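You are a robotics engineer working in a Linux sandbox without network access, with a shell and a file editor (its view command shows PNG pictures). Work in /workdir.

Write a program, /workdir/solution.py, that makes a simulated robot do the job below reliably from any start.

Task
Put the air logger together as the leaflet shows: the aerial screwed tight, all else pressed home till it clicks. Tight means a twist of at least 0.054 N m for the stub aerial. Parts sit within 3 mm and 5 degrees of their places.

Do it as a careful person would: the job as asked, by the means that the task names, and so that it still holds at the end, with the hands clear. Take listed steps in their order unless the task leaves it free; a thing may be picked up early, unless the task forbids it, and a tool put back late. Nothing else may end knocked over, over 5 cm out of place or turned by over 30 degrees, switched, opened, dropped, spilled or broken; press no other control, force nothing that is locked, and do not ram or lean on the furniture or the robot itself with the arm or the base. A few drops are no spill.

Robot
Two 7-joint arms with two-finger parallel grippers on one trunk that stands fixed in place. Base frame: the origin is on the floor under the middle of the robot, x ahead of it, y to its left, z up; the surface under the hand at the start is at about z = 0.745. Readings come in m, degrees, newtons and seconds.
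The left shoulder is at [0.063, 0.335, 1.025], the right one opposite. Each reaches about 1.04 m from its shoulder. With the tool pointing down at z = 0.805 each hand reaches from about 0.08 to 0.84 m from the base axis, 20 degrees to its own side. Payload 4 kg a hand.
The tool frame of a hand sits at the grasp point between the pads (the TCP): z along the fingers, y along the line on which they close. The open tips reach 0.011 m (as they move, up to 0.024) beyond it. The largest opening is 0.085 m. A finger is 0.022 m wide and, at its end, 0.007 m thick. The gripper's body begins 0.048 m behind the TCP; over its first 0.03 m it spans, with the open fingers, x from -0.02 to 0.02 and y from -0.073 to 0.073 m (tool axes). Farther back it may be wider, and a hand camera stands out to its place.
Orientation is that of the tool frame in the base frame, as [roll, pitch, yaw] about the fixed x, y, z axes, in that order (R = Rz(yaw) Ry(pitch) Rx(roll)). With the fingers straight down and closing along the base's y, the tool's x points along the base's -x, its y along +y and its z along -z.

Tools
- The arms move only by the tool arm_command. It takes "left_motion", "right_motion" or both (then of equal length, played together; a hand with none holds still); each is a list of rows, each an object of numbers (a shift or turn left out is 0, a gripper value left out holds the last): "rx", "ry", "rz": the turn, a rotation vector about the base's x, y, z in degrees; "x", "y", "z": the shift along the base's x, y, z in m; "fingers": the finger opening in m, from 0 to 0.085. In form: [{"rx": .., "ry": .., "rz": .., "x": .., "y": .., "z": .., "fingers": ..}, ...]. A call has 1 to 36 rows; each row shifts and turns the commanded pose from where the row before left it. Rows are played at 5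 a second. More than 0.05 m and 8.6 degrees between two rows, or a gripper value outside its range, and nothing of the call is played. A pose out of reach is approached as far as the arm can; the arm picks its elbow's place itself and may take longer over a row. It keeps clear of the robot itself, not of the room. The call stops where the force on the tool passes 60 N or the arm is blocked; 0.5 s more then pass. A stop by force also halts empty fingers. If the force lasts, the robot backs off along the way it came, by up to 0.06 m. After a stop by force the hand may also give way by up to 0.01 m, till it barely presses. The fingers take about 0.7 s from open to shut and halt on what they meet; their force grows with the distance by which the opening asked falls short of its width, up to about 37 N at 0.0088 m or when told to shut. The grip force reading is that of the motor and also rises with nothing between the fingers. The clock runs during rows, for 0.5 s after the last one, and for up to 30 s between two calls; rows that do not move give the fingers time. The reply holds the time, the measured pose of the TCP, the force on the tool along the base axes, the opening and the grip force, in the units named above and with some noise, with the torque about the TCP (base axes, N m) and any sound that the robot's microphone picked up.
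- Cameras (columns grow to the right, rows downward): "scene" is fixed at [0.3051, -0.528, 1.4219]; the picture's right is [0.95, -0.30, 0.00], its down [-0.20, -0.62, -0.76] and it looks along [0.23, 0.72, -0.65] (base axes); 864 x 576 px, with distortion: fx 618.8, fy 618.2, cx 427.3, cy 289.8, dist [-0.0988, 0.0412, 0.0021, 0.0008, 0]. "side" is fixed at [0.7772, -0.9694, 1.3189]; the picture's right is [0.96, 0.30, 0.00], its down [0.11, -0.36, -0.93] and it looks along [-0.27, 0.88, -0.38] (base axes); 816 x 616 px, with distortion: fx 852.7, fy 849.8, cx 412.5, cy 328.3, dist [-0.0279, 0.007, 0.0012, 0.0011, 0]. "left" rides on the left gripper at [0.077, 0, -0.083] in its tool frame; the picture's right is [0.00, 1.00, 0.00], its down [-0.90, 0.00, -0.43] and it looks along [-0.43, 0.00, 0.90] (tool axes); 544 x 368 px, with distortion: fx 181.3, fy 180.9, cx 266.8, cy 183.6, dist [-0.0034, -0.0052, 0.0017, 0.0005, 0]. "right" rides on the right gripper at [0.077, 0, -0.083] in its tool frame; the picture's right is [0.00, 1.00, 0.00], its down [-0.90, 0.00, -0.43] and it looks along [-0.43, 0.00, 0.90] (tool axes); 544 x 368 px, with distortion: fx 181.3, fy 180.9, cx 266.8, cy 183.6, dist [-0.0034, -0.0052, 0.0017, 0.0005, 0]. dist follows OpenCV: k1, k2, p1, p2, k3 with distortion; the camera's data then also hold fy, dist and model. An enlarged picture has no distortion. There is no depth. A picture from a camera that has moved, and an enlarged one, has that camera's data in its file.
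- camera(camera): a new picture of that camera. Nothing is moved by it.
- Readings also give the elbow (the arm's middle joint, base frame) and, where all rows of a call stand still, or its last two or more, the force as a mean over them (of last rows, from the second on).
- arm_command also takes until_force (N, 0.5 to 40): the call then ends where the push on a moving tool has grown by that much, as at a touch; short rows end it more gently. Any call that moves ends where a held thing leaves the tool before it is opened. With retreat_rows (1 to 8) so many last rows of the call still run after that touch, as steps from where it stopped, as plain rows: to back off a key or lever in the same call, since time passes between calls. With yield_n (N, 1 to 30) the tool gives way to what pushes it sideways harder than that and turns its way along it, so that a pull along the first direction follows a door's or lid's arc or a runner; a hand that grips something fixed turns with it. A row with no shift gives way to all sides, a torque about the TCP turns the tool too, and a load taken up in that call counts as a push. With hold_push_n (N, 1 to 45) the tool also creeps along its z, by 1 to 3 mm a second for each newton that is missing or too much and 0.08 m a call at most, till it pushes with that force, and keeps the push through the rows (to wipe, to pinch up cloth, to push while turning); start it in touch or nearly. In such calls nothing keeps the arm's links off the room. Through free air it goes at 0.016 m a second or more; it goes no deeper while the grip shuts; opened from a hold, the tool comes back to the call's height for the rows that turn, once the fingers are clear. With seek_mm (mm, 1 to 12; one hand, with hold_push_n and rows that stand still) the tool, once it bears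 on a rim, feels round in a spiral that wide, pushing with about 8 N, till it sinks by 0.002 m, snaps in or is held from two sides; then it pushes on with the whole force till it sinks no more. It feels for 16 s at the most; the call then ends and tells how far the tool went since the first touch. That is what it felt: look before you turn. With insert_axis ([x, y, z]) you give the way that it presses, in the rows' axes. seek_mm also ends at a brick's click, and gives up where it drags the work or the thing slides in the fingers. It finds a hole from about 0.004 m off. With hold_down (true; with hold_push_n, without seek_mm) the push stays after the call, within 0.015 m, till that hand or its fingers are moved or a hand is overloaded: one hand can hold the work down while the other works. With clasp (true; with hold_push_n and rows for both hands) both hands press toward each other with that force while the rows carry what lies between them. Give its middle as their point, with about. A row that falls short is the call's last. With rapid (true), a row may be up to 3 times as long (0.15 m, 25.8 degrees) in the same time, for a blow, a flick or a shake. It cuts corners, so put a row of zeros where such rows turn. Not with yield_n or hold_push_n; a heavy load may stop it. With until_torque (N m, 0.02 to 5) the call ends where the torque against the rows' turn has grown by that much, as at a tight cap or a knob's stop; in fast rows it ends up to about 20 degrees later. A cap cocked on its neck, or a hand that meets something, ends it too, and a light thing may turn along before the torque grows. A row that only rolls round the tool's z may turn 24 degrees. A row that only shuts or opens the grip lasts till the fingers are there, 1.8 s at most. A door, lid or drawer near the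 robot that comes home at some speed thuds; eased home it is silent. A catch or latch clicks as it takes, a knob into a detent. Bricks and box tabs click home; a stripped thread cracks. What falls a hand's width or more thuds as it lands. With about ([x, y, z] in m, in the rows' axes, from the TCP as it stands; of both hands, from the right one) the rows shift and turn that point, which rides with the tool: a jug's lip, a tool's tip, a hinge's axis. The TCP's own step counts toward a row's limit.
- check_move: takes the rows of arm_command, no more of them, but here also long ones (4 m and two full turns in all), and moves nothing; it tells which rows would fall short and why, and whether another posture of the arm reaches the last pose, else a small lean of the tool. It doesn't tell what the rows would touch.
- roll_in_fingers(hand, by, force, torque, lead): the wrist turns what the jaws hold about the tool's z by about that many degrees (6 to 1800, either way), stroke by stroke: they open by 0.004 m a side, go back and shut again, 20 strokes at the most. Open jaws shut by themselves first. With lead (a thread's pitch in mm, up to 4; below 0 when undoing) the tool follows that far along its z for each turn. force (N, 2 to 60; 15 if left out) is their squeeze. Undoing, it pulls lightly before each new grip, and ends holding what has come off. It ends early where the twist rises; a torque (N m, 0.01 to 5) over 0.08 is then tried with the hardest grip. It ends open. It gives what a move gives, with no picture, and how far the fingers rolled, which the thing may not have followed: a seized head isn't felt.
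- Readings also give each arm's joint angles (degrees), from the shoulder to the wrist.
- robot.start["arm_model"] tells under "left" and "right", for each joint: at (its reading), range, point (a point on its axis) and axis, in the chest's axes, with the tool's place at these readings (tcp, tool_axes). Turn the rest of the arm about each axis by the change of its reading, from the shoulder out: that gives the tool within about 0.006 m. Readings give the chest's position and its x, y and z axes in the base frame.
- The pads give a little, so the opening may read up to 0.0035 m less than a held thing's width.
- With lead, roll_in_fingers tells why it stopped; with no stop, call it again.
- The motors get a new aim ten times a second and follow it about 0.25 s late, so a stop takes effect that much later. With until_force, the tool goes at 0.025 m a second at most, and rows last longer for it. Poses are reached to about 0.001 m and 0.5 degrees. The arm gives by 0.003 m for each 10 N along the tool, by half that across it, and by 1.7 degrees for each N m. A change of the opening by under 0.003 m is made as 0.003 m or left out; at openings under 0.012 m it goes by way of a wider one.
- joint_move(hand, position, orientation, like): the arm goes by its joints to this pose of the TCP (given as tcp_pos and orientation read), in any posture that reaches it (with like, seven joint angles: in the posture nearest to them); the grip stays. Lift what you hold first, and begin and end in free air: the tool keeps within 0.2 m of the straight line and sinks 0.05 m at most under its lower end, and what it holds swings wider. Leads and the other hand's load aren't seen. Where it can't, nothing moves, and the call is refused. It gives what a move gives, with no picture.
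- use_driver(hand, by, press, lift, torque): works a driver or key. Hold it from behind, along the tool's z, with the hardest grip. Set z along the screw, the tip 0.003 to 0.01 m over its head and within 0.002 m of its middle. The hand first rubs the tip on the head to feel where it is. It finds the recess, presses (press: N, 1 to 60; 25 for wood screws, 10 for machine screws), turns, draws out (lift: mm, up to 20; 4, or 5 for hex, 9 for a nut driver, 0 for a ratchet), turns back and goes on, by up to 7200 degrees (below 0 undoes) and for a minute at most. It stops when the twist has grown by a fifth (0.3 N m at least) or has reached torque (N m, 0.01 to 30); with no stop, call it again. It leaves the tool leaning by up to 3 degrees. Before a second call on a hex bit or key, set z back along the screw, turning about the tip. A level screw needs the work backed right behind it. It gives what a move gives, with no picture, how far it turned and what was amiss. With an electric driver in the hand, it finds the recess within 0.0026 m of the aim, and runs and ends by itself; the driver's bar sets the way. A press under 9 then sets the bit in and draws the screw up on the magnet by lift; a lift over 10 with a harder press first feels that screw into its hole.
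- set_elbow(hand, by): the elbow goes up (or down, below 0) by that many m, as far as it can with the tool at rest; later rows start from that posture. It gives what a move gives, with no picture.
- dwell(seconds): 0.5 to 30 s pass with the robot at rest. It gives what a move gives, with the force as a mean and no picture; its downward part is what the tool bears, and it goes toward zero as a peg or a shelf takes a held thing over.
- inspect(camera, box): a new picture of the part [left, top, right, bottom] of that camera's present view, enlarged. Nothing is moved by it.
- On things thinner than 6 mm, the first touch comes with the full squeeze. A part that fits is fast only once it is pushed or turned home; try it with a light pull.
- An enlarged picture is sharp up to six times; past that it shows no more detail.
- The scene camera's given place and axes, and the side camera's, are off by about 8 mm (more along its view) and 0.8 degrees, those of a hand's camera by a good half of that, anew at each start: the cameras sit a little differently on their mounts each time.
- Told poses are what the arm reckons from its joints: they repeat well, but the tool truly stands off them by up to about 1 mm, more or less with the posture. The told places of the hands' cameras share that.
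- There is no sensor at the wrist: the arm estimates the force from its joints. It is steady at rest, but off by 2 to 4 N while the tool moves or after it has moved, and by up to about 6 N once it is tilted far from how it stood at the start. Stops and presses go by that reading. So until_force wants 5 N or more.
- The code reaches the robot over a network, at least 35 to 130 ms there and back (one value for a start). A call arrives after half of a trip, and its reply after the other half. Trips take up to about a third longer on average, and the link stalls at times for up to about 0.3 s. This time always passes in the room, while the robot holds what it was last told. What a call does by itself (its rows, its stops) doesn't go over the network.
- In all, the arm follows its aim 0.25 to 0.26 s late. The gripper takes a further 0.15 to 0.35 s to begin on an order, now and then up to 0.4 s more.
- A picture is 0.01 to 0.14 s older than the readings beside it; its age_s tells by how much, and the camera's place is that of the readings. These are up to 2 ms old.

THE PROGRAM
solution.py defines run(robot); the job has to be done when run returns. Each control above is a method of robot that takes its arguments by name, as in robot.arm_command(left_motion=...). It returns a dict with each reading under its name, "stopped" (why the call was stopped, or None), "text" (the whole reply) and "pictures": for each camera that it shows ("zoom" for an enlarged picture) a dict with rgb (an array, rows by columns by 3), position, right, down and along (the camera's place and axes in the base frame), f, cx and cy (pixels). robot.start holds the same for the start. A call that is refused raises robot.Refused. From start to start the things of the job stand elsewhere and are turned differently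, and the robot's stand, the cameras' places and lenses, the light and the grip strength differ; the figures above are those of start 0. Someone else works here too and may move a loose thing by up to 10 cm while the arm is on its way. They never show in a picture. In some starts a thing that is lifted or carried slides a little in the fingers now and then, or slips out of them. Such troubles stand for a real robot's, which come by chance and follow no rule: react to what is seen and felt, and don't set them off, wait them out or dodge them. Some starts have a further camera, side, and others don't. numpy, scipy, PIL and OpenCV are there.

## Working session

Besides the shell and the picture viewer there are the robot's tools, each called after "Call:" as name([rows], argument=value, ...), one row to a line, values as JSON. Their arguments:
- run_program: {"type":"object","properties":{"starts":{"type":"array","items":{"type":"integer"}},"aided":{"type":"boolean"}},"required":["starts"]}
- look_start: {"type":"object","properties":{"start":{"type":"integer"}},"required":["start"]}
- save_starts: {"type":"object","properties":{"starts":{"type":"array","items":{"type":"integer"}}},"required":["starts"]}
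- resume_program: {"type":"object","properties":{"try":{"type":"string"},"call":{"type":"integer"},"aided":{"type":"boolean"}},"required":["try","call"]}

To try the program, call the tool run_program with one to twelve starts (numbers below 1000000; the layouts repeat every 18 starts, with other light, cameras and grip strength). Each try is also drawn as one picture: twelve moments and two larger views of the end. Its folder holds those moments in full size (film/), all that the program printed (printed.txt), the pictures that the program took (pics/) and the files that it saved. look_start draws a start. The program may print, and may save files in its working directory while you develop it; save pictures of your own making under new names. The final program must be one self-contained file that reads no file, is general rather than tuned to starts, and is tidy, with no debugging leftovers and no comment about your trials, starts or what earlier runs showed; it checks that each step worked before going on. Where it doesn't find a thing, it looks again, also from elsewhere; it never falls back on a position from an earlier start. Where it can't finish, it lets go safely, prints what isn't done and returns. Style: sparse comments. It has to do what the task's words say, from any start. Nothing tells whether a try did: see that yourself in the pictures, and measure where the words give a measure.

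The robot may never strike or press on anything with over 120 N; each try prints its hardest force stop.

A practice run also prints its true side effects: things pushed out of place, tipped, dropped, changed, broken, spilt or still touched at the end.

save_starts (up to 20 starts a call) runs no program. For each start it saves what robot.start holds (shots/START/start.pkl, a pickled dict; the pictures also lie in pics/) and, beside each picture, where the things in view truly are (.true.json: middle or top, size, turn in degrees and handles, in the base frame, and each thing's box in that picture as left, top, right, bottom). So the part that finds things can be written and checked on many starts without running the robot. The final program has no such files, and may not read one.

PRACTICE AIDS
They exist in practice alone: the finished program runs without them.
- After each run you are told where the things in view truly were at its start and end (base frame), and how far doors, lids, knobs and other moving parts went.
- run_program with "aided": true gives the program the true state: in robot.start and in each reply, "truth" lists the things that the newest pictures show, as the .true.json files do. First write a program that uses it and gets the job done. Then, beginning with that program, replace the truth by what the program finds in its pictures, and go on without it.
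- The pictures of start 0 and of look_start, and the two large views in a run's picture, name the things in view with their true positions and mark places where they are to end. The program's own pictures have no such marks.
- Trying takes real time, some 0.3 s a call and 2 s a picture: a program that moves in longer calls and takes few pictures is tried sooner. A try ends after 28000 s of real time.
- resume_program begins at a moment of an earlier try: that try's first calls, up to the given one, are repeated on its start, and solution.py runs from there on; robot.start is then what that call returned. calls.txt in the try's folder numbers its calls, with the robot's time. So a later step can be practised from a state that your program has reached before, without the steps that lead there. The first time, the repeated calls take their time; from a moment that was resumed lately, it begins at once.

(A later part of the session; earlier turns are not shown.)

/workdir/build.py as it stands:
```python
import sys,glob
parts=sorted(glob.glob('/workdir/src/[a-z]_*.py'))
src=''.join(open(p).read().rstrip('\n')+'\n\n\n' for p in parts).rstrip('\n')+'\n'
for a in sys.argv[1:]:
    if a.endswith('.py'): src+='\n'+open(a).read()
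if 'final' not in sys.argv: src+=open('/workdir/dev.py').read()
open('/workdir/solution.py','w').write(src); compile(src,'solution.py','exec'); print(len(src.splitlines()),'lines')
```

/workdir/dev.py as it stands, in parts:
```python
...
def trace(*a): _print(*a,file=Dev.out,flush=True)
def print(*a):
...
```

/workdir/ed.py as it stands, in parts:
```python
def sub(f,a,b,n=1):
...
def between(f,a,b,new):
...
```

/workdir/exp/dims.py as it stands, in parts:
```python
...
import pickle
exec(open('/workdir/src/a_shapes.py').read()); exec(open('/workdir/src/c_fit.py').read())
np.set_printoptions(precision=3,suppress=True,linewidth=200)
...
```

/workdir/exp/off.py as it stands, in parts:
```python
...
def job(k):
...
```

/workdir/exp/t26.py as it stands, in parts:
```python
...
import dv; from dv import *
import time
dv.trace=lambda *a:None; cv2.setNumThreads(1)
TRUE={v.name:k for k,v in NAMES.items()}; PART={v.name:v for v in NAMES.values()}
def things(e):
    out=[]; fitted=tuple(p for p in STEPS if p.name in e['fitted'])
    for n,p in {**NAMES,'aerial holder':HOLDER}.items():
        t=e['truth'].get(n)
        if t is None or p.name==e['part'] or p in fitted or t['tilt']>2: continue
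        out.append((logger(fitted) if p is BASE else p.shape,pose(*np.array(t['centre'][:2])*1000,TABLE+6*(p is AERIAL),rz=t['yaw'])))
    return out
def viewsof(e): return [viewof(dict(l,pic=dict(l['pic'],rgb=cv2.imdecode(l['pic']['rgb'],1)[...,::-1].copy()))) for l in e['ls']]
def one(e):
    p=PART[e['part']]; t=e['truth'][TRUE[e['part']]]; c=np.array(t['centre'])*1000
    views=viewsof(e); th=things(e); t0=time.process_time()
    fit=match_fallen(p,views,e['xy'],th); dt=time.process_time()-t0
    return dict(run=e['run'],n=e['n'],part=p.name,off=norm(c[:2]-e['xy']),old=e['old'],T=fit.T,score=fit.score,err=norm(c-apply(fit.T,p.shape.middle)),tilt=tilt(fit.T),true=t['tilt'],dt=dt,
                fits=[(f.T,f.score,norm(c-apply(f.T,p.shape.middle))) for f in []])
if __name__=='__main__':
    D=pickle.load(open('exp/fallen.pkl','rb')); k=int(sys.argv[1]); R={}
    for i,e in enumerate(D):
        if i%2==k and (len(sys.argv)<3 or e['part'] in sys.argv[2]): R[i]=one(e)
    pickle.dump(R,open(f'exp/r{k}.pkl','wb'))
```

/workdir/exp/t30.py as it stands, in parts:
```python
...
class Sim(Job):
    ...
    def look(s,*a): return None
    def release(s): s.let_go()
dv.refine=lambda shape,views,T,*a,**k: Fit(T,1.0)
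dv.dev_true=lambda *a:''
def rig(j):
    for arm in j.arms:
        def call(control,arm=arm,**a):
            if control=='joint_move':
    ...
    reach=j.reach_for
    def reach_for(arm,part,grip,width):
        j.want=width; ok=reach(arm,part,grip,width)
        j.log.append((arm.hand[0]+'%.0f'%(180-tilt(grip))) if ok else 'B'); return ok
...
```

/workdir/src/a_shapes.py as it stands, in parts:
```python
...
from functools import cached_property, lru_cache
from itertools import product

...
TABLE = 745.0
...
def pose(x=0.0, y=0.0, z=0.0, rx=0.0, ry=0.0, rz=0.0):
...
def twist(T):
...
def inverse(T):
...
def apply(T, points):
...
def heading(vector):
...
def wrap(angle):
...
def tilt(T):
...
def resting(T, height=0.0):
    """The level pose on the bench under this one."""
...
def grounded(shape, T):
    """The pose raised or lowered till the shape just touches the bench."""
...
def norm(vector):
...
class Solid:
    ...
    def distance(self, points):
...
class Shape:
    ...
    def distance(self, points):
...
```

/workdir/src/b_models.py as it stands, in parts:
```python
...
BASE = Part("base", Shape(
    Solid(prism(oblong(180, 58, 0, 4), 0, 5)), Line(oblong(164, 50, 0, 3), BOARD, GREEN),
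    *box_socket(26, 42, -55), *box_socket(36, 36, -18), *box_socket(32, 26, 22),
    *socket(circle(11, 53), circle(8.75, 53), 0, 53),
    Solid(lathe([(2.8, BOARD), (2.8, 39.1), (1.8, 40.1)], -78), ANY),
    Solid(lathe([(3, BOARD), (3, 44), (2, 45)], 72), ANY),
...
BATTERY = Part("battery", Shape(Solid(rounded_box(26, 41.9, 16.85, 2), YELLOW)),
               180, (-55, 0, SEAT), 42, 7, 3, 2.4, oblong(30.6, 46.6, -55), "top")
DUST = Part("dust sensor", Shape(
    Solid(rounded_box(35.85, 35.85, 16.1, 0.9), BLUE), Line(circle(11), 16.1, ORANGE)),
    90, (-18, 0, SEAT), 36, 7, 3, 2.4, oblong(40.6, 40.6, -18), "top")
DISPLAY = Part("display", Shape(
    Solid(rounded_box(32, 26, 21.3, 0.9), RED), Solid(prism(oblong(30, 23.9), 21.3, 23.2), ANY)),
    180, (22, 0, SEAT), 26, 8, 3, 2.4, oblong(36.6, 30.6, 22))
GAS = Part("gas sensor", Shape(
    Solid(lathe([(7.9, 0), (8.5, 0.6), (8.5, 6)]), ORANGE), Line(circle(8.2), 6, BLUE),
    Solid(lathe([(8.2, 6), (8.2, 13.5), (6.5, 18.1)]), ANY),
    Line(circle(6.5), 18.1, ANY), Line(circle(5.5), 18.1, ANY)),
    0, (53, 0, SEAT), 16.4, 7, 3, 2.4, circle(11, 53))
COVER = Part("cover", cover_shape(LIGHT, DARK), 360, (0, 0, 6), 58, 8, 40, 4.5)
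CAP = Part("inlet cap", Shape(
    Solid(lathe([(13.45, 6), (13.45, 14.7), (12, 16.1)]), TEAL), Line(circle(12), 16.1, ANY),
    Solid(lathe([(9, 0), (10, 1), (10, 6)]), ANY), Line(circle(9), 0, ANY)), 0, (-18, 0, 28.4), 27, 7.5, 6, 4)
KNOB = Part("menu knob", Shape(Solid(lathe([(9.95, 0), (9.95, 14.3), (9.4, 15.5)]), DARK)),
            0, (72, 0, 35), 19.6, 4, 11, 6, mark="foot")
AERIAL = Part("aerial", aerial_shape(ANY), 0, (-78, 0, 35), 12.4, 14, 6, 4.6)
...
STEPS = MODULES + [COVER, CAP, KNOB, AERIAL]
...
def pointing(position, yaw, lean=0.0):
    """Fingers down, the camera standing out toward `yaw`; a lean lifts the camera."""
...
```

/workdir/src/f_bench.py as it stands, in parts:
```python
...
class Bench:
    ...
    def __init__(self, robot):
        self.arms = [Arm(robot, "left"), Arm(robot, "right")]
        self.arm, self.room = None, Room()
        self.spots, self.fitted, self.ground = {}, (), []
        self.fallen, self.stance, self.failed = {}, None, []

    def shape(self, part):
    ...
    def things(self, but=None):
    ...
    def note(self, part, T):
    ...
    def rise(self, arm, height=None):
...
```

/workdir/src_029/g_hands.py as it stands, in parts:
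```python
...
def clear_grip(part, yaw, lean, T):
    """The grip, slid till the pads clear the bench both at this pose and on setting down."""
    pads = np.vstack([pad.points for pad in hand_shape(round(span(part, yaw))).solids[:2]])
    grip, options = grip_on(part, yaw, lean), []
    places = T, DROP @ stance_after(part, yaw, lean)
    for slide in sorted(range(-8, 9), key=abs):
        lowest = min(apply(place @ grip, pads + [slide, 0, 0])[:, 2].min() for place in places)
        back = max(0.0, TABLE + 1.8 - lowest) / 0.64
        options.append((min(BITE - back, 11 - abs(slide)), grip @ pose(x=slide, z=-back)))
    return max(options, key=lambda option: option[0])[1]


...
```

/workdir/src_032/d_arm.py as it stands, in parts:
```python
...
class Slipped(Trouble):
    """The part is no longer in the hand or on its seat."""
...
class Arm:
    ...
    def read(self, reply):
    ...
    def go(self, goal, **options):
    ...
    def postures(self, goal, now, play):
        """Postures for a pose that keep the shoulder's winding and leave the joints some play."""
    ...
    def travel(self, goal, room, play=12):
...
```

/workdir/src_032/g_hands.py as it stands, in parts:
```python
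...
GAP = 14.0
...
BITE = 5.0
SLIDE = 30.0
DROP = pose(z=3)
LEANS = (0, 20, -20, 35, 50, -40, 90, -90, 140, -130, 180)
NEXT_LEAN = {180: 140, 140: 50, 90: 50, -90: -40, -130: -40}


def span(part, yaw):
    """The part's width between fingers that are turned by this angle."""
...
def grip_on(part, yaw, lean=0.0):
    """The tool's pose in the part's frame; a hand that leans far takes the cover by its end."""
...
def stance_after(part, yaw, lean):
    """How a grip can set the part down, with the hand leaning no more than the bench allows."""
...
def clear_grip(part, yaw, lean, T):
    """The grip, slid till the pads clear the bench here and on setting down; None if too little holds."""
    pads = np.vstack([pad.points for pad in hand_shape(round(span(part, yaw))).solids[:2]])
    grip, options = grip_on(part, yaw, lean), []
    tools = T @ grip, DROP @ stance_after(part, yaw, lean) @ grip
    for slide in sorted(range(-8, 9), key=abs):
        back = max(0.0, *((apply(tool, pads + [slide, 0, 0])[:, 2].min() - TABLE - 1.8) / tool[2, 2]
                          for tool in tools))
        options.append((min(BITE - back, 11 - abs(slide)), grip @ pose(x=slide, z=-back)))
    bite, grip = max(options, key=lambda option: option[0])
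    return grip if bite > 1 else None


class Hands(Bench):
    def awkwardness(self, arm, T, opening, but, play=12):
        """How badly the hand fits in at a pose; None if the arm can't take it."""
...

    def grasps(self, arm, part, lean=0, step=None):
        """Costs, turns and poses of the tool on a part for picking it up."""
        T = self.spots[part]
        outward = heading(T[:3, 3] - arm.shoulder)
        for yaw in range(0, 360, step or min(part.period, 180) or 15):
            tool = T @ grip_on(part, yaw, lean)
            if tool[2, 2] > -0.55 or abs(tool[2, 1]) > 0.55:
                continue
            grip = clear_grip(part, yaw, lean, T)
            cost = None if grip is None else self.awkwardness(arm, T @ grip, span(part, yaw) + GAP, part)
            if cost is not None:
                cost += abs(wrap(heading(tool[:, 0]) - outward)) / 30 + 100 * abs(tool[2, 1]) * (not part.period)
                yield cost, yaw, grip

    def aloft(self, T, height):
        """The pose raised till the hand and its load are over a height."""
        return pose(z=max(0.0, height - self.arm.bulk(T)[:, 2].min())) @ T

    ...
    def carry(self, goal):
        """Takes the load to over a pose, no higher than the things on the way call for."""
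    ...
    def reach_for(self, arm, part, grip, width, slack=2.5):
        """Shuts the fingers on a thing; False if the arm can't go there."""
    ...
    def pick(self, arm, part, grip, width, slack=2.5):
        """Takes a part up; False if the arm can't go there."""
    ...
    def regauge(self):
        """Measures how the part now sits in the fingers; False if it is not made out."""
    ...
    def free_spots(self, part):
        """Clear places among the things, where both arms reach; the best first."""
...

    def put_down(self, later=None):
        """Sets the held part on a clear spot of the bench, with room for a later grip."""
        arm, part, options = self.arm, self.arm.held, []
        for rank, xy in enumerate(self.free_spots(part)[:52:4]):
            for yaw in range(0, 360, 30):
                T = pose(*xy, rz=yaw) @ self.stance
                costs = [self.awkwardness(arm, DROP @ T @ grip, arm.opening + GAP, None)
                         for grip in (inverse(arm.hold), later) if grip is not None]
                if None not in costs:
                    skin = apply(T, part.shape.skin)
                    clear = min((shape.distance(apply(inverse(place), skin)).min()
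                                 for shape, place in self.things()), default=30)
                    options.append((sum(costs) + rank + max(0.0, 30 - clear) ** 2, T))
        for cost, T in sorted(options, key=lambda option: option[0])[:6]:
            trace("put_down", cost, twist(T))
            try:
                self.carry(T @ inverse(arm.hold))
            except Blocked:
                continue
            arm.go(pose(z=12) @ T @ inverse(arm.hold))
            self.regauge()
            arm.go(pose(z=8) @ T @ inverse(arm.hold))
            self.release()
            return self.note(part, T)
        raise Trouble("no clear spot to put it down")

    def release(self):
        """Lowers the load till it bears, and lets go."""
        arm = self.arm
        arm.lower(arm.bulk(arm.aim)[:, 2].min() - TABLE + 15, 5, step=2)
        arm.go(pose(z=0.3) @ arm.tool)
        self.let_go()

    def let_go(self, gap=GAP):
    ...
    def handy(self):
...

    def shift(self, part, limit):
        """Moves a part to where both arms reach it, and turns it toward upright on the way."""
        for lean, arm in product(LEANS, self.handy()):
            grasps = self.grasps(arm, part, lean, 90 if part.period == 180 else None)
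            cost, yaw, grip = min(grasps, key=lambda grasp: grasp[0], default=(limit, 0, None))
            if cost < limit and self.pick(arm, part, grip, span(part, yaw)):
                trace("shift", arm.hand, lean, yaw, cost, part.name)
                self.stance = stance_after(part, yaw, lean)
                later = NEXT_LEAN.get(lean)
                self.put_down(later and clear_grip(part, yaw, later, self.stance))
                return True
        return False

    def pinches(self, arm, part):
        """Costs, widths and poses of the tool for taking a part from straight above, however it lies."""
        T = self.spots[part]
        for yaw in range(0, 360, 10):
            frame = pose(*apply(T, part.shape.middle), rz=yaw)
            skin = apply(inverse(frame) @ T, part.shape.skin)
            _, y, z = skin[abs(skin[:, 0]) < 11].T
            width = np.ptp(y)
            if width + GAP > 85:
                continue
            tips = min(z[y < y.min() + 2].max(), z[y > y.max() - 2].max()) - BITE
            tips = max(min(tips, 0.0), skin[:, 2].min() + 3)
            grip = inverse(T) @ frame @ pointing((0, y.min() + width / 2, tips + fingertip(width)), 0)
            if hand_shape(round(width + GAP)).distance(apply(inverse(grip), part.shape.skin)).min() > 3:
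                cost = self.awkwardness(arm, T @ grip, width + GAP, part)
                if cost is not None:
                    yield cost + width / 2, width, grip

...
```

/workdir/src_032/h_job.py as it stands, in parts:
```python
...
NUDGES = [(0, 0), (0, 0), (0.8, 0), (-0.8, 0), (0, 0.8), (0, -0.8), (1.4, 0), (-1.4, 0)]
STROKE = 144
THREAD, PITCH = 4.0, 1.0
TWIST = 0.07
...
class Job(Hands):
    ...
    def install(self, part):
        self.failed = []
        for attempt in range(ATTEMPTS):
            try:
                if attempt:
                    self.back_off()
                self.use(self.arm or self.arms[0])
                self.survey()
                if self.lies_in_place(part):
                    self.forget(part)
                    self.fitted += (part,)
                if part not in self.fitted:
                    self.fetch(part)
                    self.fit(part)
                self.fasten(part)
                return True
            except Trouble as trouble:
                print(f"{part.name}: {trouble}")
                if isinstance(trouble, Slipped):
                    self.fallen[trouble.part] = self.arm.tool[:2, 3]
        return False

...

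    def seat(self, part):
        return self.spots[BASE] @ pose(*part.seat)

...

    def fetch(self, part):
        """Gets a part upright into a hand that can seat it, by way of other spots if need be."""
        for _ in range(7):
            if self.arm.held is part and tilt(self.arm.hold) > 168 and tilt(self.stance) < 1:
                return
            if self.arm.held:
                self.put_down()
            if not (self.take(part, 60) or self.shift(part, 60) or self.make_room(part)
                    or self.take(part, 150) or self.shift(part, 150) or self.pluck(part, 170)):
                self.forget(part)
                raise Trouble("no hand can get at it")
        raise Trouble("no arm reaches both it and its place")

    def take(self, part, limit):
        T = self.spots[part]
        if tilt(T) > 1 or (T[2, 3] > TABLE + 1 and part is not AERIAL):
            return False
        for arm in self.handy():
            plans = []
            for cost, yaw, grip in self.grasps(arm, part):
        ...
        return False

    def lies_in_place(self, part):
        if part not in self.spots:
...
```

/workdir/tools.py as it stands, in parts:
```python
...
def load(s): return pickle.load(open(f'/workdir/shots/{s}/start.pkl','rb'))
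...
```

```bash
cd /workdir; cat > exp/t36.py <<'E'
import sys; sys.path.insert(0,'/workdir/exp')
from t26 import *
D=pickle.load(open('exp/fallen.pkl','rb')); R={}
for i,e in enumerate(D):
    if e['part']!='aerial' and e['old']<0.72: R[i]=one(e); pickle.dump(R,open('exp/r0.pkl','wb'))
pickle.dump({},open('exp/r1.pkl','wb'))
E
nohup python exp/t36.py > exp/t36.out 2>&1 &
python - <<'E'
from ed import *
sub('g_hands.py','''LEANS = (0, 20, -20, 35, 50, -40, 90, -90, 140, -130, 180)
NEXT_LEAN = {180: 140, 140: 50, 90: 50, -90: -40, -130: -40}
''','''LEANS = (0, 20, -20, 35, 50, -40, 90, -90, 140, -130, 180)
''')
sub('g_hands.py','''    for slide in sorted(range(-8, 9), key=abs):
        back = max(0.0, *((apply(tool, pads + [slide, 0, 0])[:, 2].min() - TABLE - 1.8) / tool[2, 2]
                          for tool in tools))
        options.append((min(BITE - back, 11 - abs(slide)), grip @ pose(x=slide, z=-back)))
''','''    for rise, slide in product((0, 3, -3), sorted(range(-8, 9), key=abs)):
        slid = pose(z=rise) @ grip @ pose(x=slide)
        back = max(0.0, *((apply(place @ slid, pads)[:, 2].min() - TABLE - 1.8) / (place @ slid)[2, 2]
                          for place in places))
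        options.append((min(BITE - back, 11 - abs(slide)) - abs(rise) / 4, slid @ pose(z=-back)))
''')
sub('g_hands.py','''    tools = T @ grip, DROP @ stance_after(part, yaw, lean) @ grip
''','''    places = T, DROP @ stance_after(part, yaw, lean)
''')
E
cat > exp/t32.py <<'E'
import sys; sys.path.insert(0,'/workdir/exp')
from off import *
for part in (GAS,KNOB,CAP,DUST,DISPLAY,BATTERY,AERIAL,COVER):
    row=[]
    for lean,nxt in {0:0,20:20,-20:-20,35:35,180: 140, 140: 50, 90: 50, -90: -40, -130: -40,-90:-90,90:90}.items():
        for yaw in (0,):
            st=stance_after(part,yaw,lean); g=clear_grip(part,yaw,nxt,st)
            row.append('%d>%d:%s'%(lean,nxt,twist(inverse(grip_on(part,yaw,nxt))@g)[[0,2]].round(1) if g is not None else 'NONE'))
    g=clear_grip(part,0,50,stance_after(part,0,90)); 
    print(part.name,*row,'90>50',twist(inverse(grip_on(part,0,50))@g)[[0,2]].round(1))
E
python exp/t32.py
```

```text
gas sensor 0>0:[0. 0.] 20>20:[0. 0.] -20>-20:[-0.  0.] 35>35:[-0.  0.] 180>140:[-0.9 -4.1] 140>50:[-1.7 -4.3] 90>90:[0. 0.] -90>-90:[0. 0.] -130>-40:[ 3.1 -4. ] 90>50 [-1.7 -4.3]
menu knob 0>0:[0. 0.] 20>20:[-0.  0.] -20>-20:[0. 0.] 35>35:[-0.  0.] 180>140:[-3.9 -5.4] 140>50:[-0.7 -3.1] 90>90:[0. 0.] -90>-90:[0. 0.] -130>-40:[ 2.1 -2.9] 90>50 [-0.7 -3.1]
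inlet cap 0>0:[0. 0.] 20>20:[ 0. -0.] -20>-20:[-0. -0.] 35>35:[-0.  0.] 180>140:[-5.9 -2.4] 140>50:[ 2.  -0.7] 90>90:[0. 0.] -90>-90:[0. 0.] -130>-40:[-1.9 -2.3] 90>50 [ 2.  -0.7]
dust sensor 0>0:[0. 0.] 20>20:[0. 0.] -20>-20:[-0.  0.] 35>35:[ 0. -0.] 180>140:[-6.9 -2.3] 140>50:[2. 0.] 90>90:[0. 0.] -90>-90:[0. 0.] -130>-40:[-2.  0.] 90>50 [2. 0.]
display 0>0:[0. 0.] 20>20:[0. 0.] -20>-20:[-0.  0.] 35>35:[0. 0.] 180>140:[-0.  0.] 140>50:[2. 0.] 90>90:[0. 0.] -90>-90:[0. 0.] -130>-40:[-2. -0.] 90>50 [2. 0.]
battery 0>0:[0. 0.] 20>20:[0. 0.] -20>-20:[-0.  0.] 35>35:[-0.  0.] 180>140:[-4.9 -2.3] 140>50:[ 2.3 -1.9] 90>90:[0. 0.] -90>-90:[0. 0.] -130>-40:[-0.9 -2.3] 90>50 [ 2.3 -1.9]
aerial 0>0:[0. 0.] 20>20:[0. 0.] -20>-20:[-0.  0.] 35>35:[0. 0.] 180>140:[5. 0.] 140>50:[-7.  -1.7] 90>90:[0. 0.] -90>-90:[0. 0.] -130>-40:[ 7.  -1.8] 90>50 [-7.  -1.7]
cover 0>0:[0. 0.] 20>20:[ 0. -0.] -20>-20:[-0. -0.] 35>35:[0. 0.] 180>140:[-0.  0.] 140>50:[-0.  0.] 90>90:[0. 0.] -90>-90:[0. 0.] -130>-40:[-0. -0.] 90>50 [-0.  0.]
```

```bash
cd /workdir; python - <<'E'
from ed import *
between('g_hands.py','    def grasps(self','    def aloft','''    def grasps(self, arm, part, T, lean=0):
        """Costs, turns and poses of the tool on a part for picking it up."""
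        outward = heading(T[:3, 3] - arm.shoulder)
        for yaw in range(0, 360, {0: 15, 360: 180}.get(part.period, 90)):
            tool = T @ grip_on(part, yaw, lean)
            if tool[2, 2] > -0.55 or abs(tool[2, 1]) > 0.55:
                continue
            grip = clear_grip(part, yaw, lean, T)
            cost = None if grip is None else self.awkwardness(arm, T @ grip, span(part, yaw) + GAP, part)
            if cost is not None:
                cost += abs(wrap(heading(tool[:, 0]) - outward)) / 30 + 100 * abs(tool[2, 1]) * (not part.period)
                yield cost, yaw, grip

    def seat(self, part):
        return self.spots[BASE] @ pose(*part.seat)

    def seatings(self, arm, part, yaws=(0, 180)):
        """Costs and turns of the tool on the base for fitting a part; best with the base in view."""
        sweep = (0, STROKE / 2, STROKE) if part is AERIAL else (0,)
        for yaw in range(0, 360, 20) if part is AERIAL else yaws:
            costs = [self.awkwardness(arm, self.seat(part) @ grip_on(part, yaw - turned),
                                      part.width + GAP, BASE) for turned in sweep]
            if part is AERIAL and None not in costs:
                rolls = [next(arm.postures(self.seat(part) @ grip_on(part, yaw - turned), arm.joints, 12))[6]
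                         for turned in (0, STROKE)]
                costs.append(None if np.ptp(rolls) > 180 else max(costs) + max(0, np.abs(rolls).max() - 125))
            if None not in costs:
                yield max(costs) + 20 * np.sign(part.seat[0]) * math.cos(math.radians(yaw)), yaw

    def plans(self, arm, part, T, limit):
        """The grips with which an arm can both take an upright part and seat it, the best first."""
        seatings = {yaw: cost for cost, yaw in self.seatings(arm, part)}
        plans = [(cost + seatings[yaw] if part is COVER else cost, grip)
                 for cost, yaw, grip in (self.grasps(arm, part, T) if seatings else ())
                 if cost < limit and span(part, yaw) == part.width and (part is not COVER or yaw in seatings)]
        return [grip for _, grip in sorted(plans, key=lambda plan: plan[0])]

    def promising(self, part, T):
        """Whether a part that is left so can go on to its seat, or be turned nearer to upright."""
        if tilt(T) < 55:
            return any(self.plans(arm, part, resting(T), 40) for arm in self.handy())
        leans = (50, -40) if tilt(T) < 135 else (140, -130)
        return any(cost < 40 for arm, lean in product(self.handy(), leans)
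                   for cost, _, _ in self.grasps(arm, part, T, lean))

''')
between('g_hands.py','    def put_down(self','    def release(self','''    def lodgings(self):
        """Costs and poses for the held part on the bench, if possible where it can be taken on from."""
        arm, part, options = self.arm, self.arm.held, []
        for rank, xy in enumerate(self.free_spots(part)[:52:4]):
            for yaw in range(0, 360, 30):
                T = pose(*xy, rz=yaw) @ self.stance
                cost = self.awkwardness(arm, self.hovering(T, 3), arm.opening + GAP, None)
                if cost is not None:
                    skin = apply(T, part.shape.skin)
                    clear = min((shape.distance(apply(inverse(place), skin)).min()
                                 for shape, place in self.things()), default=30)
                    options.append((cost + rank + max(0.0, 30 - clear) ** 2, T))
        options.sort(key=lambda option: option[0])
        good = (option for option in options if option[0] < 120 and self.promising(part, option[1]))
        return list(islice(good, 10)) or options

    def hovering(self, T, height):
        """The tool's pose that holds the load this high over a pose on the bench."""
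        return self.aloft(T @ inverse(self.arm.hold), TABLE + height)

    def put_down(self):
        """Sets the held part on a clear spot of the bench, and not where that was tried before."""
        arm, part, options = self.arm, self.arm.held, self.lodgings()
        for _ in options[:6]:
            cost, T = min(options, key=lambda option: option[0] + 50 * sum(
                norm(twist(inverse(tried) @ option[1])) < 50 for tried in self.lodged))
            self.lodged.append(T)
            trace("put_down", cost, twist(T), len(options))
            with suppress(Blocked):
                self.carry(T @ inverse(arm.hold))
                arm.go(self.hovering(T, 12))
                self.regauge()
                arm.go(self.hovering(T, 8))
                self.release()
                return self.note(part, T)
        self.release()
        raise Slipped(part, "no clear spot was reached to put it down")

''')
between('g_hands.py','    def shift(self','    def pinches','''    def shift(self, part, limit):
        """Moves a part to where both arms reach it, and turns it toward upright on the way."""
        for lean, arm in product(LEANS, self.handy()):
            grasps = self.grasps(arm, part, self.spots[part], lean)
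            cost, yaw, grip = min(grasps, key=lambda grasp: grasp[0], default=(limit, 0, None))
            if cost < limit and self.pick(arm, part, grip, span(part, yaw)):
                trace("shift", arm.hand, lean, yaw, cost, part.name)
                self.stance = stance_after(part, yaw, lean)
                self.put_down()
                return True
        return False

''')
between('h_job.py','    def seat(self, part):','    def fetch(self','')
between('h_job.py','        for arm in self.handy():\n            plans = []','    def lies_in_place','''        return any(self.pick(arm, part, grip, part.width)
                   for arm in self.handy() for grip in self.plans(arm, part, T, limit)[:2])

''')
sub('h_job.py','STROKE = 144\n','')
sub('g_hands.py','SLIDE = 30.0\n','SLIDE = 30.0\nSTROKE = 144\n')
sub('h_job.py','        self.failed = []\n','        self.failed, self.lodged = [], []\n')
sub('f_bench.py','''        self.fallen, self.stance, self.failed = {}, None, []
''','''        self.fallen, self.stance, self.failed, self.lodged = {}, None, [], []
''')
sub('a_shapes.py','from itertools import product','from itertools import islice, product')
E
sed -n '/def fetch/,/def lies_in_place/p' src/h_job.py; grep -n "grasps(" src/*.py exp/t20.py
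```

```text
    def fetch(self, part):
        """Gets a part upright into a hand that can seat it, by way of other spots if need be."""
        for _ in range(7):
            if self.arm.held is part and tilt(self.arm.hold) > 168 and tilt(self.stance) < 1:
                return
            if self.arm.held:
                self.put_down()
            if not (self.take(part, 60) or self.shift(part, 60) or self.make_room(part)
                    or self.take(part, 150) or self.shift(part, 150) or self.pluck(part, 170)):
                self.forget(part)
                raise Trouble("no hand can get at it")
        raise Trouble("no arm reaches both it and its place")

    def take(self, part, limit):
        T = self.spots[part]
        if tilt(T) > 1 or (T[2, 3] > TABLE + 1 and part is not AERIAL):
            return False
        return any(self.pick(arm, part, grip, part.width)
                   for arm in self.handy() for grip in self.plans(arm, part, T, limit)[:2])

    def lies_in_place(self, part):
src/g_hands.py:77:    def grasps(self, arm, part, T, lean=0):
src/g_hands.py:110:                 for cost, yaw, grip in (self.grasps(arm, part, T) if seatings else ())
src/g_hands.py:120:                   for cost, _, _ in self.grasps(arm, part, T, lean))
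src/g_hands.py:279:            grasps = self.grasps(arm, part, self.spots[part], lean)
exp/t20.py:9:            gs=list(j.grasps(arm,part)); plans=[]
```

```bash
cd /workdir; python - <<'E'
from ed import *
sub('g_hands.py','''            with suppress(Blocked):
                self.carry(T @ inverse(arm.hold))
                arm.go(self.hovering(T, 12))
                self.regauge()
                arm.go(self.hovering(T, 8))
                self.release()
                return self.note(part, T)
''','''            try:
                self.carry(T @ inverse(arm.hold))
            except Blocked:
                continue
            arm.go(self.hovering(T, 12))
            self.regauge()
            arm.go(self.hovering(T, 8))
            self.release()
            return self.note(part, T)
''')
sub('g_hands.py','''        return list(islice(good, 10)) or options
''','''        return [*islice(good, 10), *((cost + 120, T) for cost, T in options)]
''')
s=open('exp/t30.py').read()
s=s.replace("def reach_for(arm,part,grip,width):\n        j.want=width; ok=reach(arm,part,grip,width)","def reach_for(arm,part,grip,width,slack=2.5):\n        j.want=width; ok=reach(arm,part,grip,width,slack)")
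s=s.replace("    def release(s): s.let_go()\n","""    def release(s): s.let_go()
    def put_down(s):
        p=s.arm.held; Job.put_down(s); s.last=(p,s.spots[p])
    def survey(s):
        p,T=s.last; s.log.append('settle%.0f'%tilt(T)); s.note(p,resting(T) if tilt(T)<55 else T)
""")
i=s.index("rng=np")
s=s[:i]+'''import time
rng=np.random.default_rng(int(sys.argv[1]))
CASES=[(GAS,pose(ry=91)),(GAS,pose(ry=180)),(KNOB,pose(ry=90)),(KNOB,pose(ry=180)),(AERIAL,pose(ry=93)),(DISPLAY,pose(ry=180)),(DISPLAY,pose(ry=90)),(DISPLAY,pose(rx=90)),(CAP,pose(ry=180)),(CAP,pose(ry=90)),(BATTERY,pose(rx=90)),(BATTERY,pose(ry=180)),(DUST,pose(ry=90)),(DUST,pose(ry=180)),(COVER,pose(ry=180)),(COVER,pose(rx=90)),(COVER,pose())]
n=int(sys.argv[1])
for k in range(18):
    out=[]
    for _ in range(int(sys.argv[2])):
        part,way=CASES[n%len(CASES)]; n+=1; t0=time.process_time()
        j=job(k); j.__class__=Sim; j.log=[]; rig(j)
        j.fitted=tuple(STEPS[:STEPS.index(part)]); P=j.spots[part][:2,3]; B=j.spots[BASE][:2,3]
        for p in j.fitted+(part,): j.spots.pop(p)
        for _ in range(200):
            xy=P+(B-P)*rng.uniform(0,1)+rng.normal(0,25,2)
            T=grounded(part.shape,pose(*xy,rz=rng.uniform(0,360))@way@pose(*-part.shape.middle))
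            sk=apply(T,part.shape.skin)
            if min(s.distance(apply(inverse(X),sk)).min() for s,X in j.things())>1 and sk[:,1].max()<490: break
        j.spots[part]=T; j.rise(j.arm); j.arm.travel(pointing((*xy,910),0),j.room)
        try: j.fetch(part)
        except Trouble as t: j.log.append('FAIL '+str(t)+str(twist(T).round()))
        out.append(part.name[:4]+'%.0f:'%tilt(way)+' '.join(j.log)+' (%.0fs)'%(time.process_time()-t0))
    print(k,' | '.join(out),flush=True)
'''
open('exp/t30.py','w').write(s)
E
timeout 560 python exp/t30.py 0 4
```

```text
0 gas 91:l50 l0 (5s) | gas 180:swap r130 swap l50 l0 (13s) | menu90:l90 l50 l0 (9s) | menu180:l140 l50 l0 (11s)
1 aeri93:l90 swap r50 r0 (15s) | disp180:l140 l50 l0 (7s) | disp90:l90 l50 l0 (6s) | disp90:l90 l50 l0 (6s)
2 inle180:l140 l50 l0 (7s) | inle90:l50 l0 (4s) | batt90:l90 l50 l0 (4s) | batt180:l180 l140 l50 l0 (7s)
3 dust90:l50 l0 (3s) | dust180:l180 l140 swap r50 r0 (9s) | cove180:swap B swap l180 B swap B swap l180 swap r140 r50 r0 (15s) | cove90:l0 l90 settle50 l0 (4s)
4 cove0:l0 (0s) | gas 91:l90 l50 swap r0 (9s) | gas 180:l0 l140 l50 swap r0 (17s) | menu90:l140 l40 swap r0 (10s)
5 menu180:l140 l50 l0 (7s) | aeri93:l50 l0 (6s) | disp180:l140 l50 l0 (7s) | disp90:l90 l50 l0 (7s)
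6 disp90:l90 l50 l0 (8s) | inle180:l180 l140 l50 l0 (15s) | inle90:swap r50 swap l0 (6s) | batt90:l90 l50 l0 (8s)
missing 7 aerial holder
missing 7 aerial holder
missing 7 aerial holder
missing 7 aerial holder
7 batt180:l180 l140 l50 l0 (9s) | dust90:l90 l50 l0 (5s) | dust180:l140 l50 l0 (6s) | cove180:l140 swap r35 swap l0 (7s)
8 cove90:l90 settle50 l0 (6s) | cove0:l0 (0s) | gas 91:l90 l50 l0 (15s) | gas 180:l140 swap r50 r0 (8s)
9 menu90:l50 l0 (5s) | menu180:l140 l50 l0 (9s) | aeri93:l0 l90 l50 l0 (11s) | disp180:l180 l140 l50 l0 (10s)
10 disp90:l90 l50 l0 (9s) | disp90:l0 l90 l50 l0 (9s) | inle180:l140 l50 l0 (12s) | inle90:l90 swap r50 swap l0 (10s)
11 batt90:l90 l50 l0 (7s) | batt180:l140 l50 l0 (9s) | dust90:l90 l40 l0 (8s) | dust180:l140 l50 l0 (9s)
12 cove180:l140 l35 l0 (10s) | cove90:l90 settle50 l0 (6s) | cove0:l0 (0s) | gas 91:swap r50 swap l0 (5s)
13 gas 180:l140 l50 l0 (12s) | menu90:l90 l50 l0 (11s) | menu180:l0 l180 l140 swap r50 r0 (21s) | aeri93:l0 swap r50 r0 (11s)
14 disp180:l140 l50 l0 (10s) | disp90:l90 l50 l0 (9s) | disp90:l50 l0 (5s) | inle180:l140 l50 l0 (15s)
missing 15 aerial holder
missing 15 aerial holder
missing 15 aerial holder
missing 15 aerial holder
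15 inle90:l90 l50 l0 (10s) | batt90:l90 l50 l0 (8s) | batt180:l140 l50 l0 (9s) | dust90:l90 l50 l0 (8s)
```

```bash
cd /workdir; pgrep -f t36.py; cat exp/t36.out; python - <<'E'
import pickle; print(len(pickle.load(open('/workdir/exp/r0.pkl','rb'))))
pickle.dump({},open('/workdir/exp/r1.pkl','wb'))
E
python exp/t34.py
```

```text
10451
21
dust sensor 1 dt 8 true lowest [] false highest [0.26]
   missed []
   tilt []
gas sensor 8 dt 10 true lowest [0.86] false highest [0.51 0.51 0.43 0.42 0.39 0.38]
   missed []
   tilt []
cover 11 dt 42 true lowest [0.95 0.97 0.97] false highest [0.28 0.26 0.25 0.22 0.22 0.21]
   missed []
   tilt []
inlet cap 1 dt 11 true lowest [0.84] false highest []
   missed []
   tilt []
```

```bash
cd /workdir; pkill -f t36.py; sed -i "s/if e\['part'\]!='aerial' and e\['old'\]<0.72/if e['part'] not in ('aerial','cover') and 0.36<e['old']<0.72/" exp/t36.py; nohup nice python exp/t36.py > exp/t36.out 2>&1 &
cd /workdir; python build.py exp/chaos2.py
```

```text
2092 lines
```

Call:
run_program(starts=[1008,3,7,10,14,17], aided=true)

```text
start 1008: the program ran to its end; ended at 1833 s after 844 calls; force stops 0; side effects: none; picture: runs/033_start1008/film.png
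truly, at the start (base frame, m): logger base middle [0.548, 0.219, 0.768], turned -149.0 degrees; battery pack middle [0.348, 0.227, 0.753], turned -1.0 degrees; dust sensor middle [0.485, 0.378, 0.753], turned -11.0 degrees; display module middle [0.374, 0.337, 0.757], turned -75.0 degrees; gas sensor middle [0.687, 0.233, 0.754], turned -111.0 degrees; logger cover middle [0.473, 0.002, 0.759], turned -68.0 degrees; inlet cap middle [0.524, -0.174, 0.753], turned -155.0 degrees; menu knob middle [0.349, -0.064, 0.753], turned -173.0 degrees; stub aerial middle [0.677, 0.012, 0.79], turned 80.0 degrees; steel thumb nut middle [0.545, -0.408, 0.849], turned -90.0 degrees; aerial holder middle [0.677, 0.012, 0.752], turned -100.0 degrees; fan guard middle [0.545, -0.45, 0.839], turned -90.0 degrees; dust filter middle [0.545, -0.45, 0.831], turned -90.0 degrees; fan shroud middle [0.545, -0.45, 0.822], turned -90.0 degrees; steel thumb nut middle [0.545, -0.492, 0.849], turned -90.0 degrees; file server middle [0.545, -0.45, 0.797], turned -90.0 degrees
truly, at the end (base frame, m): logger base middle [0.539, 0.25, 0.768], turned -178.0 degrees; battery pack middle [0.594, 0.253, 0.761], turned -178.0 degrees; dust sensor middle [0.557, 0.251, 0.761], turned -177.0 degrees; display module middle [0.517, 0.249, 0.764], turned -178.0 degrees; gas sensor middle [0.486, 0.248, 0.762], turned -14.0 degrees; logger cover middle [0.539, 0.25, 0.765], turned -178.0 degrees; inlet cap middle [0.557, 0.251, 0.782], turned 48.0 degrees; menu knob middle [0.467, 0.247, 0.788], turned 32.0 degrees; stub aerial middle [0.617, 0.254, 0.819], turned 113.0 degrees; air logger leaflet middle [0.844, 0.129, 0.878], turned -84.0 degrees; aerial holder middle [0.677, 0.012, 0.752], turned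 -100.0 degrees; steel thumb nut middle [0.545, -0.408, 0.849], turned -90.0 degrees; fan guard middle [0.545, -0.45, 0.839], turned -90.0 degrees; dust filter middle [0.545, -0.45, 0.831], turned -90.0 degrees; fan shroud middle [0.545, -0.45, 0.822], turned -90.0 degrees; file server middle [0.545, -0.45, 0.797], turned -90.0 degrees
LEFT []
real 2694 cpu 390 pictures 255

start 3: the program ran to its end; ended at 1750 s after 826 calls; force stops 0; side effects: none; picture: runs/033_start3/film.png
truly, at the start (base frame, m): logger base middle [0.499, 0.123, 0.768], turned -33.0 degrees; battery pack middle [0.382, 0.335, 0.753], turned -29.0 degrees; dust sensor middle [0.333, 0.111, 0.753], turned -174.0 degrees; display module middle [0.336, 0.031, 0.757], turned -113.0 degrees; gas sensor middle [0.374, 0.232, 0.754], turned 40.0 degrees; logger cover middle [0.349, -0.101, 0.759], turned 81.0 degrees; inlet cap middle [0.53, 0.249, 0.753], turned -75.0 degrees; menu knob middle [0.52, -0.152, 0.753], turned 147.0 degrees; stub aerial middle [0.558, -0.076, 0.79], turned 92.0 degrees; aerial holder middle [0.558, -0.076, 0.752], turned -88.0 degrees; air logger leaflet middle [0.757, 0.23, 0.878], turned -101.0 degrees
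truly, at the end (base frame, m): logger base middle [0.493, 0.121, 0.768], turned -35.0 degrees; battery pack middle [0.448, 0.153, 0.761], turned -35.0 degrees; dust sensor middle [0.478, 0.131, 0.761], turned 145.0 degrees; display module middle [0.511, 0.108, 0.764], turned -35.0 degrees; gas sensor middle [0.536, 0.09, 0.762], turned -21.0 degrees; logger cover middle [0.493, 0.121, 0.765], turned -35.0 degrees; inlet cap middle [0.478, 0.131, 0.782], turned -113.0 degrees; menu knob middle [0.551, 0.079, 0.788], turned 169.0 degrees; stub aerial middle [0.429, 0.166, 0.819], turned -29.0 degrees; steel thumb nut middle [0.495, -0.458, 0.849], turned -90.0 degrees; fan guard middle [0.495, -0.5, 0.839], turned -90.0 degrees; dust filter middle [0.495, -0.5, 0.831], turned -90.0 degrees; steel thumb nut middle [0.495, -0.542, 0.849], turned -90.0 degrees; air logger leaflet middle [0.757, 0.23, 0.878], turned -101.0 degrees; fan shroud middle [0.495, -0.5, 0.822], turned -90.0 degrees; aerial holder middle [0.558, -0.076, 0.752], turned -88.0 degrees
LEFT []
real 2676 cpu 436 pictures 251

start 7: the program ran to its end; ended at 1387 s after 543 calls; force stops 0; side effects: none; picture: runs/033_start7/film.png
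truly, at the start (base frame, m): logger base middle [0.631, 0.363, 0.768], turned -26.0 degrees; battery pack middle [0.464, 0.212, 0.753], turned -90.0 degrees; dust sensor middle [0.462, 0.321, 0.753], turned 21.0 degrees; display module middle [0.561, 0.202, 0.757], turned 155.0 degrees; gas sensor middle [0.577, 0.102, 0.754], turned -82.0 degrees; logger cover middle [0.724, 0.168, 0.759], turned 99.0 degrees; inlet cap middle [0.514, 0.078, 0.753], turned 7.0 degrees; menu knob middle [0.709, -0.022, 0.753], turned 24.0 degrees; stub aerial middle [0.586, -0.112, 0.79], turned 67.0 degrees; steel thumb nut middle [0.595, -0.542, 0.849], turned -90.0 degrees; fan guard middle [0.595, -0.5, 0.839], turned -90.0 degrees; steel thumb nut middle [0.595, -0.458, 0.849], turned -90.0 degrees; dust filter middle [0.595, -0.5, 0.831], turned -90.0 degrees; fan shroud middle [0.595, -0.5, 0.822], turned -90.0 degrees; new fan middle [0.595, -0.5, 0.807], turned -90.0 degrees; file server middle [0.595, -0.5, 0.797], turned -90.0 degrees
truly, at the end (base frame, m): logger base middle [0.47, -0.035, 0.768], turned 28.0 degrees; battery pack middle [0.421, -0.061, 0.761], turned 28.0 degrees; dust sensor middle [0.454, -0.043, 0.761], turned 28.0 degrees; display module middle [0.489, -0.025, 0.766], turned -152.0 degrees; gas sensor middle [0.516, -0.009, 0.762], turned 32.0 degrees; logger cover middle [0.481, -0.047, 0.774], turned 31.0 degrees; inlet cap middle [0.514, 0.078, 0.753], turned 7.0 degrees; menu knob middle [0.709, -0.022, 0.753], turned 24.0 degrees; stub aerial middle [0.586, -0.112, 0.79], turned 67.0 degrees; aerial holder middle [0.586, -0.112, 0.752], turned -113.0 degrees; air logger leaflet middle [0.884, 0.098, 0.878], turned -89.0 degrees
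LEFT ['cover', 'inlet cap', 'menu knob', 'aerial']
real 2422 cpu 665 pictures 204

start 10: the program ran to its end; ended at 1783 s after 850 calls; force stops 0; side effects: none; picture: runs/033_start10/film.png
truly, at the start (base frame, m): logger base middle [0.532, 0.219, 0.768], turned 88.0 degrees; battery pack middle [0.419, 0.296, 0.753], turned -80.0 degrees; dust sensor middle [0.571, 0.376, 0.753], turned 40.0 degrees; display module middle [0.638, 0.299, 0.757], turned -121.0 degrees; gas sensor middle [0.359, 0.269, 0.754], turned 52.0 degrees; logger cover middle [0.353, 0.067, 0.759], turned -96.0 degrees; inlet cap middle [0.465, 0.106, 0.753], turned 64.0 degrees; menu knob middle [0.503, 0.031, 0.753], turned 160.0 degrees; stub aerial middle [0.593, -0.001, 0.79], turned 106.0 degrees; aerial holder middle [0.593, -0.001, 0.752], turned -74.0 degrees
truly, at the end (base frame, m): logger base middle [0.531, 0.221, 0.768], turned 88.0 degrees; battery pack middle [0.53, 0.166, 0.761], turned -92.0 degrees; dust sensor middle [0.531, 0.203, 0.761], turned 178.0 degrees; display module middle [0.532, 0.243, 0.764], turned 89.0 degrees; gas sensor middle [0.533, 0.274, 0.762], turned -106.0 degrees; logger cover middle [0.531, 0.221, 0.765], turned 88.0 degrees; inlet cap middle [0.531, 0.203, 0.782], turned -165.0 degrees; menu knob middle [0.533, 0.293, 0.788], turned 90.0 degrees; stub aerial middle [0.529, 0.143, 0.819], turned 154.0 degrees; aerial holder middle [0.593, -0.001, 0.752], turned -74.0 degrees; air logger leaflet middle [0.783, 0.007, 0.878], turned -87.0 degrees; steel thumb nut middle [0.495, -0.458, 0.849], turned -90.0 degrees; fan guard middle [0.495, -0.5, 0.839], turned -90.0 degrees; dust filter middle [0.495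, -0.5, 0.831], turned -90.0 degrees; fan shroud middle [0.495, -0.5, 0.822], turned -90.0 degrees; file server middle [0.495, -0.5, 0.797], turned -90.0 degrees
LEFT []
real 2810 cpu 435 pictures 251

start 14: the program ran to its end; ended at 2076 s after 922 calls; force stops 0; side effects: none; picture: runs/033_start14/film.png
truly, at the start (base frame, m): logger base middle [0.534, 0.19, 0.768], turned -44.0 degrees; battery pack middle [0.309, 0.356, 0.753], turned -67.0 degrees; dust sensor middle [0.56, 0.339, 0.753], turned -10.0 degrees; display module middle [0.386, -0.083, 0.757], turned -150.0 degrees; gas sensor middle [0.513, 0.304, 0.754], turned -74.0 degrees; logger cover middle [0.325, 0.063, 0.759], turned 108.0 degrees; inlet cap middle [0.377, -0.151, 0.753], turned 3.0 degrees; menu knob middle [0.457, 0.002, 0.753], turned 150.0 degrees; stub aerial middle [0.51, -0.053, 0.79], turned 93.0 degrees; aerial holder middle [0.51, -0.053, 0.752], turned -87.0 degrees; air logger leaflet middle [0.747, 0.189, 0.878], turned -89.0 degrees
truly, at the end (base frame, m): logger base middle [0.466, 0.127, 0.768], turned -48.0 degrees; battery pack middle [0.43, 0.168, 0.761], turned -48.0 degrees; dust sensor middle [0.454, 0.141, 0.761], turned -48.0 degrees; display module middle [0.481, 0.111, 0.764], turned 132.0 degrees; gas sensor middle [0.502, 0.088, 0.762], turned -122.0 degrees; logger cover middle [0.466, 0.127, 0.765], turned -48.0 degrees; inlet cap middle [0.454, 0.141, 0.782], turned 161.0 degrees; menu knob middle [0.515, 0.074, 0.788], turned 40.0 degrees; stub aerial middle [0.414, 0.185, 0.819], turned -43.0 degrees; aerial holder middle [0.51, -0.053, 0.752], turned -87.0 degrees; air logger leaflet middle [0.747, 0.189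, 0.878], turned -89.0 degrees; file server middle [0.495, -0.5, 0.797], turned -90.0 degrees; clogged fan middle [0.385, -0.67, 0.755], turned -90.0 degrees
LEFT []
real 3044 cpu 481 pictures 281

start 17: the program ran to its end; ended at 2081 s after 954 calls; force stops 0; side effects: none; picture: runs/033_start17/film.png
truly, at the start (base frame, m): logger base middle [0.386, 0.12, 0.768], turned -180.0 degrees; battery pack middle [0.25, 0.105, 0.753], turned 157.0 degrees; dust sensor middle [0.306, 0.245, 0.753], turned -39.0 degrees; display module middle [0.48, 0.343, 0.757], turned -178.0 degrees; gas sensor middle [0.366, 0.014, 0.754], turned 177.0 degrees; logger cover middle [0.527, 0.147, 0.759], turned -88.0 degrees; inlet cap middle [0.444, 0.199, 0.753], turned -140.0 degrees; menu knob middle [0.286, -0.074, 0.753], turned -63.0 degrees; stub aerial middle [0.488, -0.083, 0.79], turned 83.0 degrees; aerial holder middle [0.488, -0.083, 0.752], turned -97.0 degrees; air logger leaflet middle [0.692, 0.137, 0.878], turned -89.0 degrees; steel thumb nut middle [0.445, -0.458, 0.849], turned -90.0 degrees
truly, at the end (base frame, m): logger base middle [0.384, 0.117, 0.768], turned -176.0 degrees; battery pack middle [0.438, 0.121, 0.761], turned 4.0 degrees; dust sensor middle [0.401, 0.118, 0.761], turned 4.0 degrees; display module middle [0.362, 0.116, 0.764], turned -176.0 degrees; gas sensor middle [0.331, 0.114, 0.762], turned -161.0 degrees; logger cover middle [0.384, 0.117, 0.765], turned -176.0 degrees; inlet cap middle [0.401, 0.118, 0.782], turned 24.0 degrees; menu knob middle [0.312, 0.112, 0.788], turned 150.0 degrees; stub aerial middle [0.461, 0.122, 0.819], turned 158.0 degrees; air logger leaflet middle [0.692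, 0.137, 0.878], turned -89.0 degrees; aerial holder middle [0.488, -0.083, 0.752], turned -97.0 degrees
LEFT []
real 3194 cpu 628 pictures 291
```

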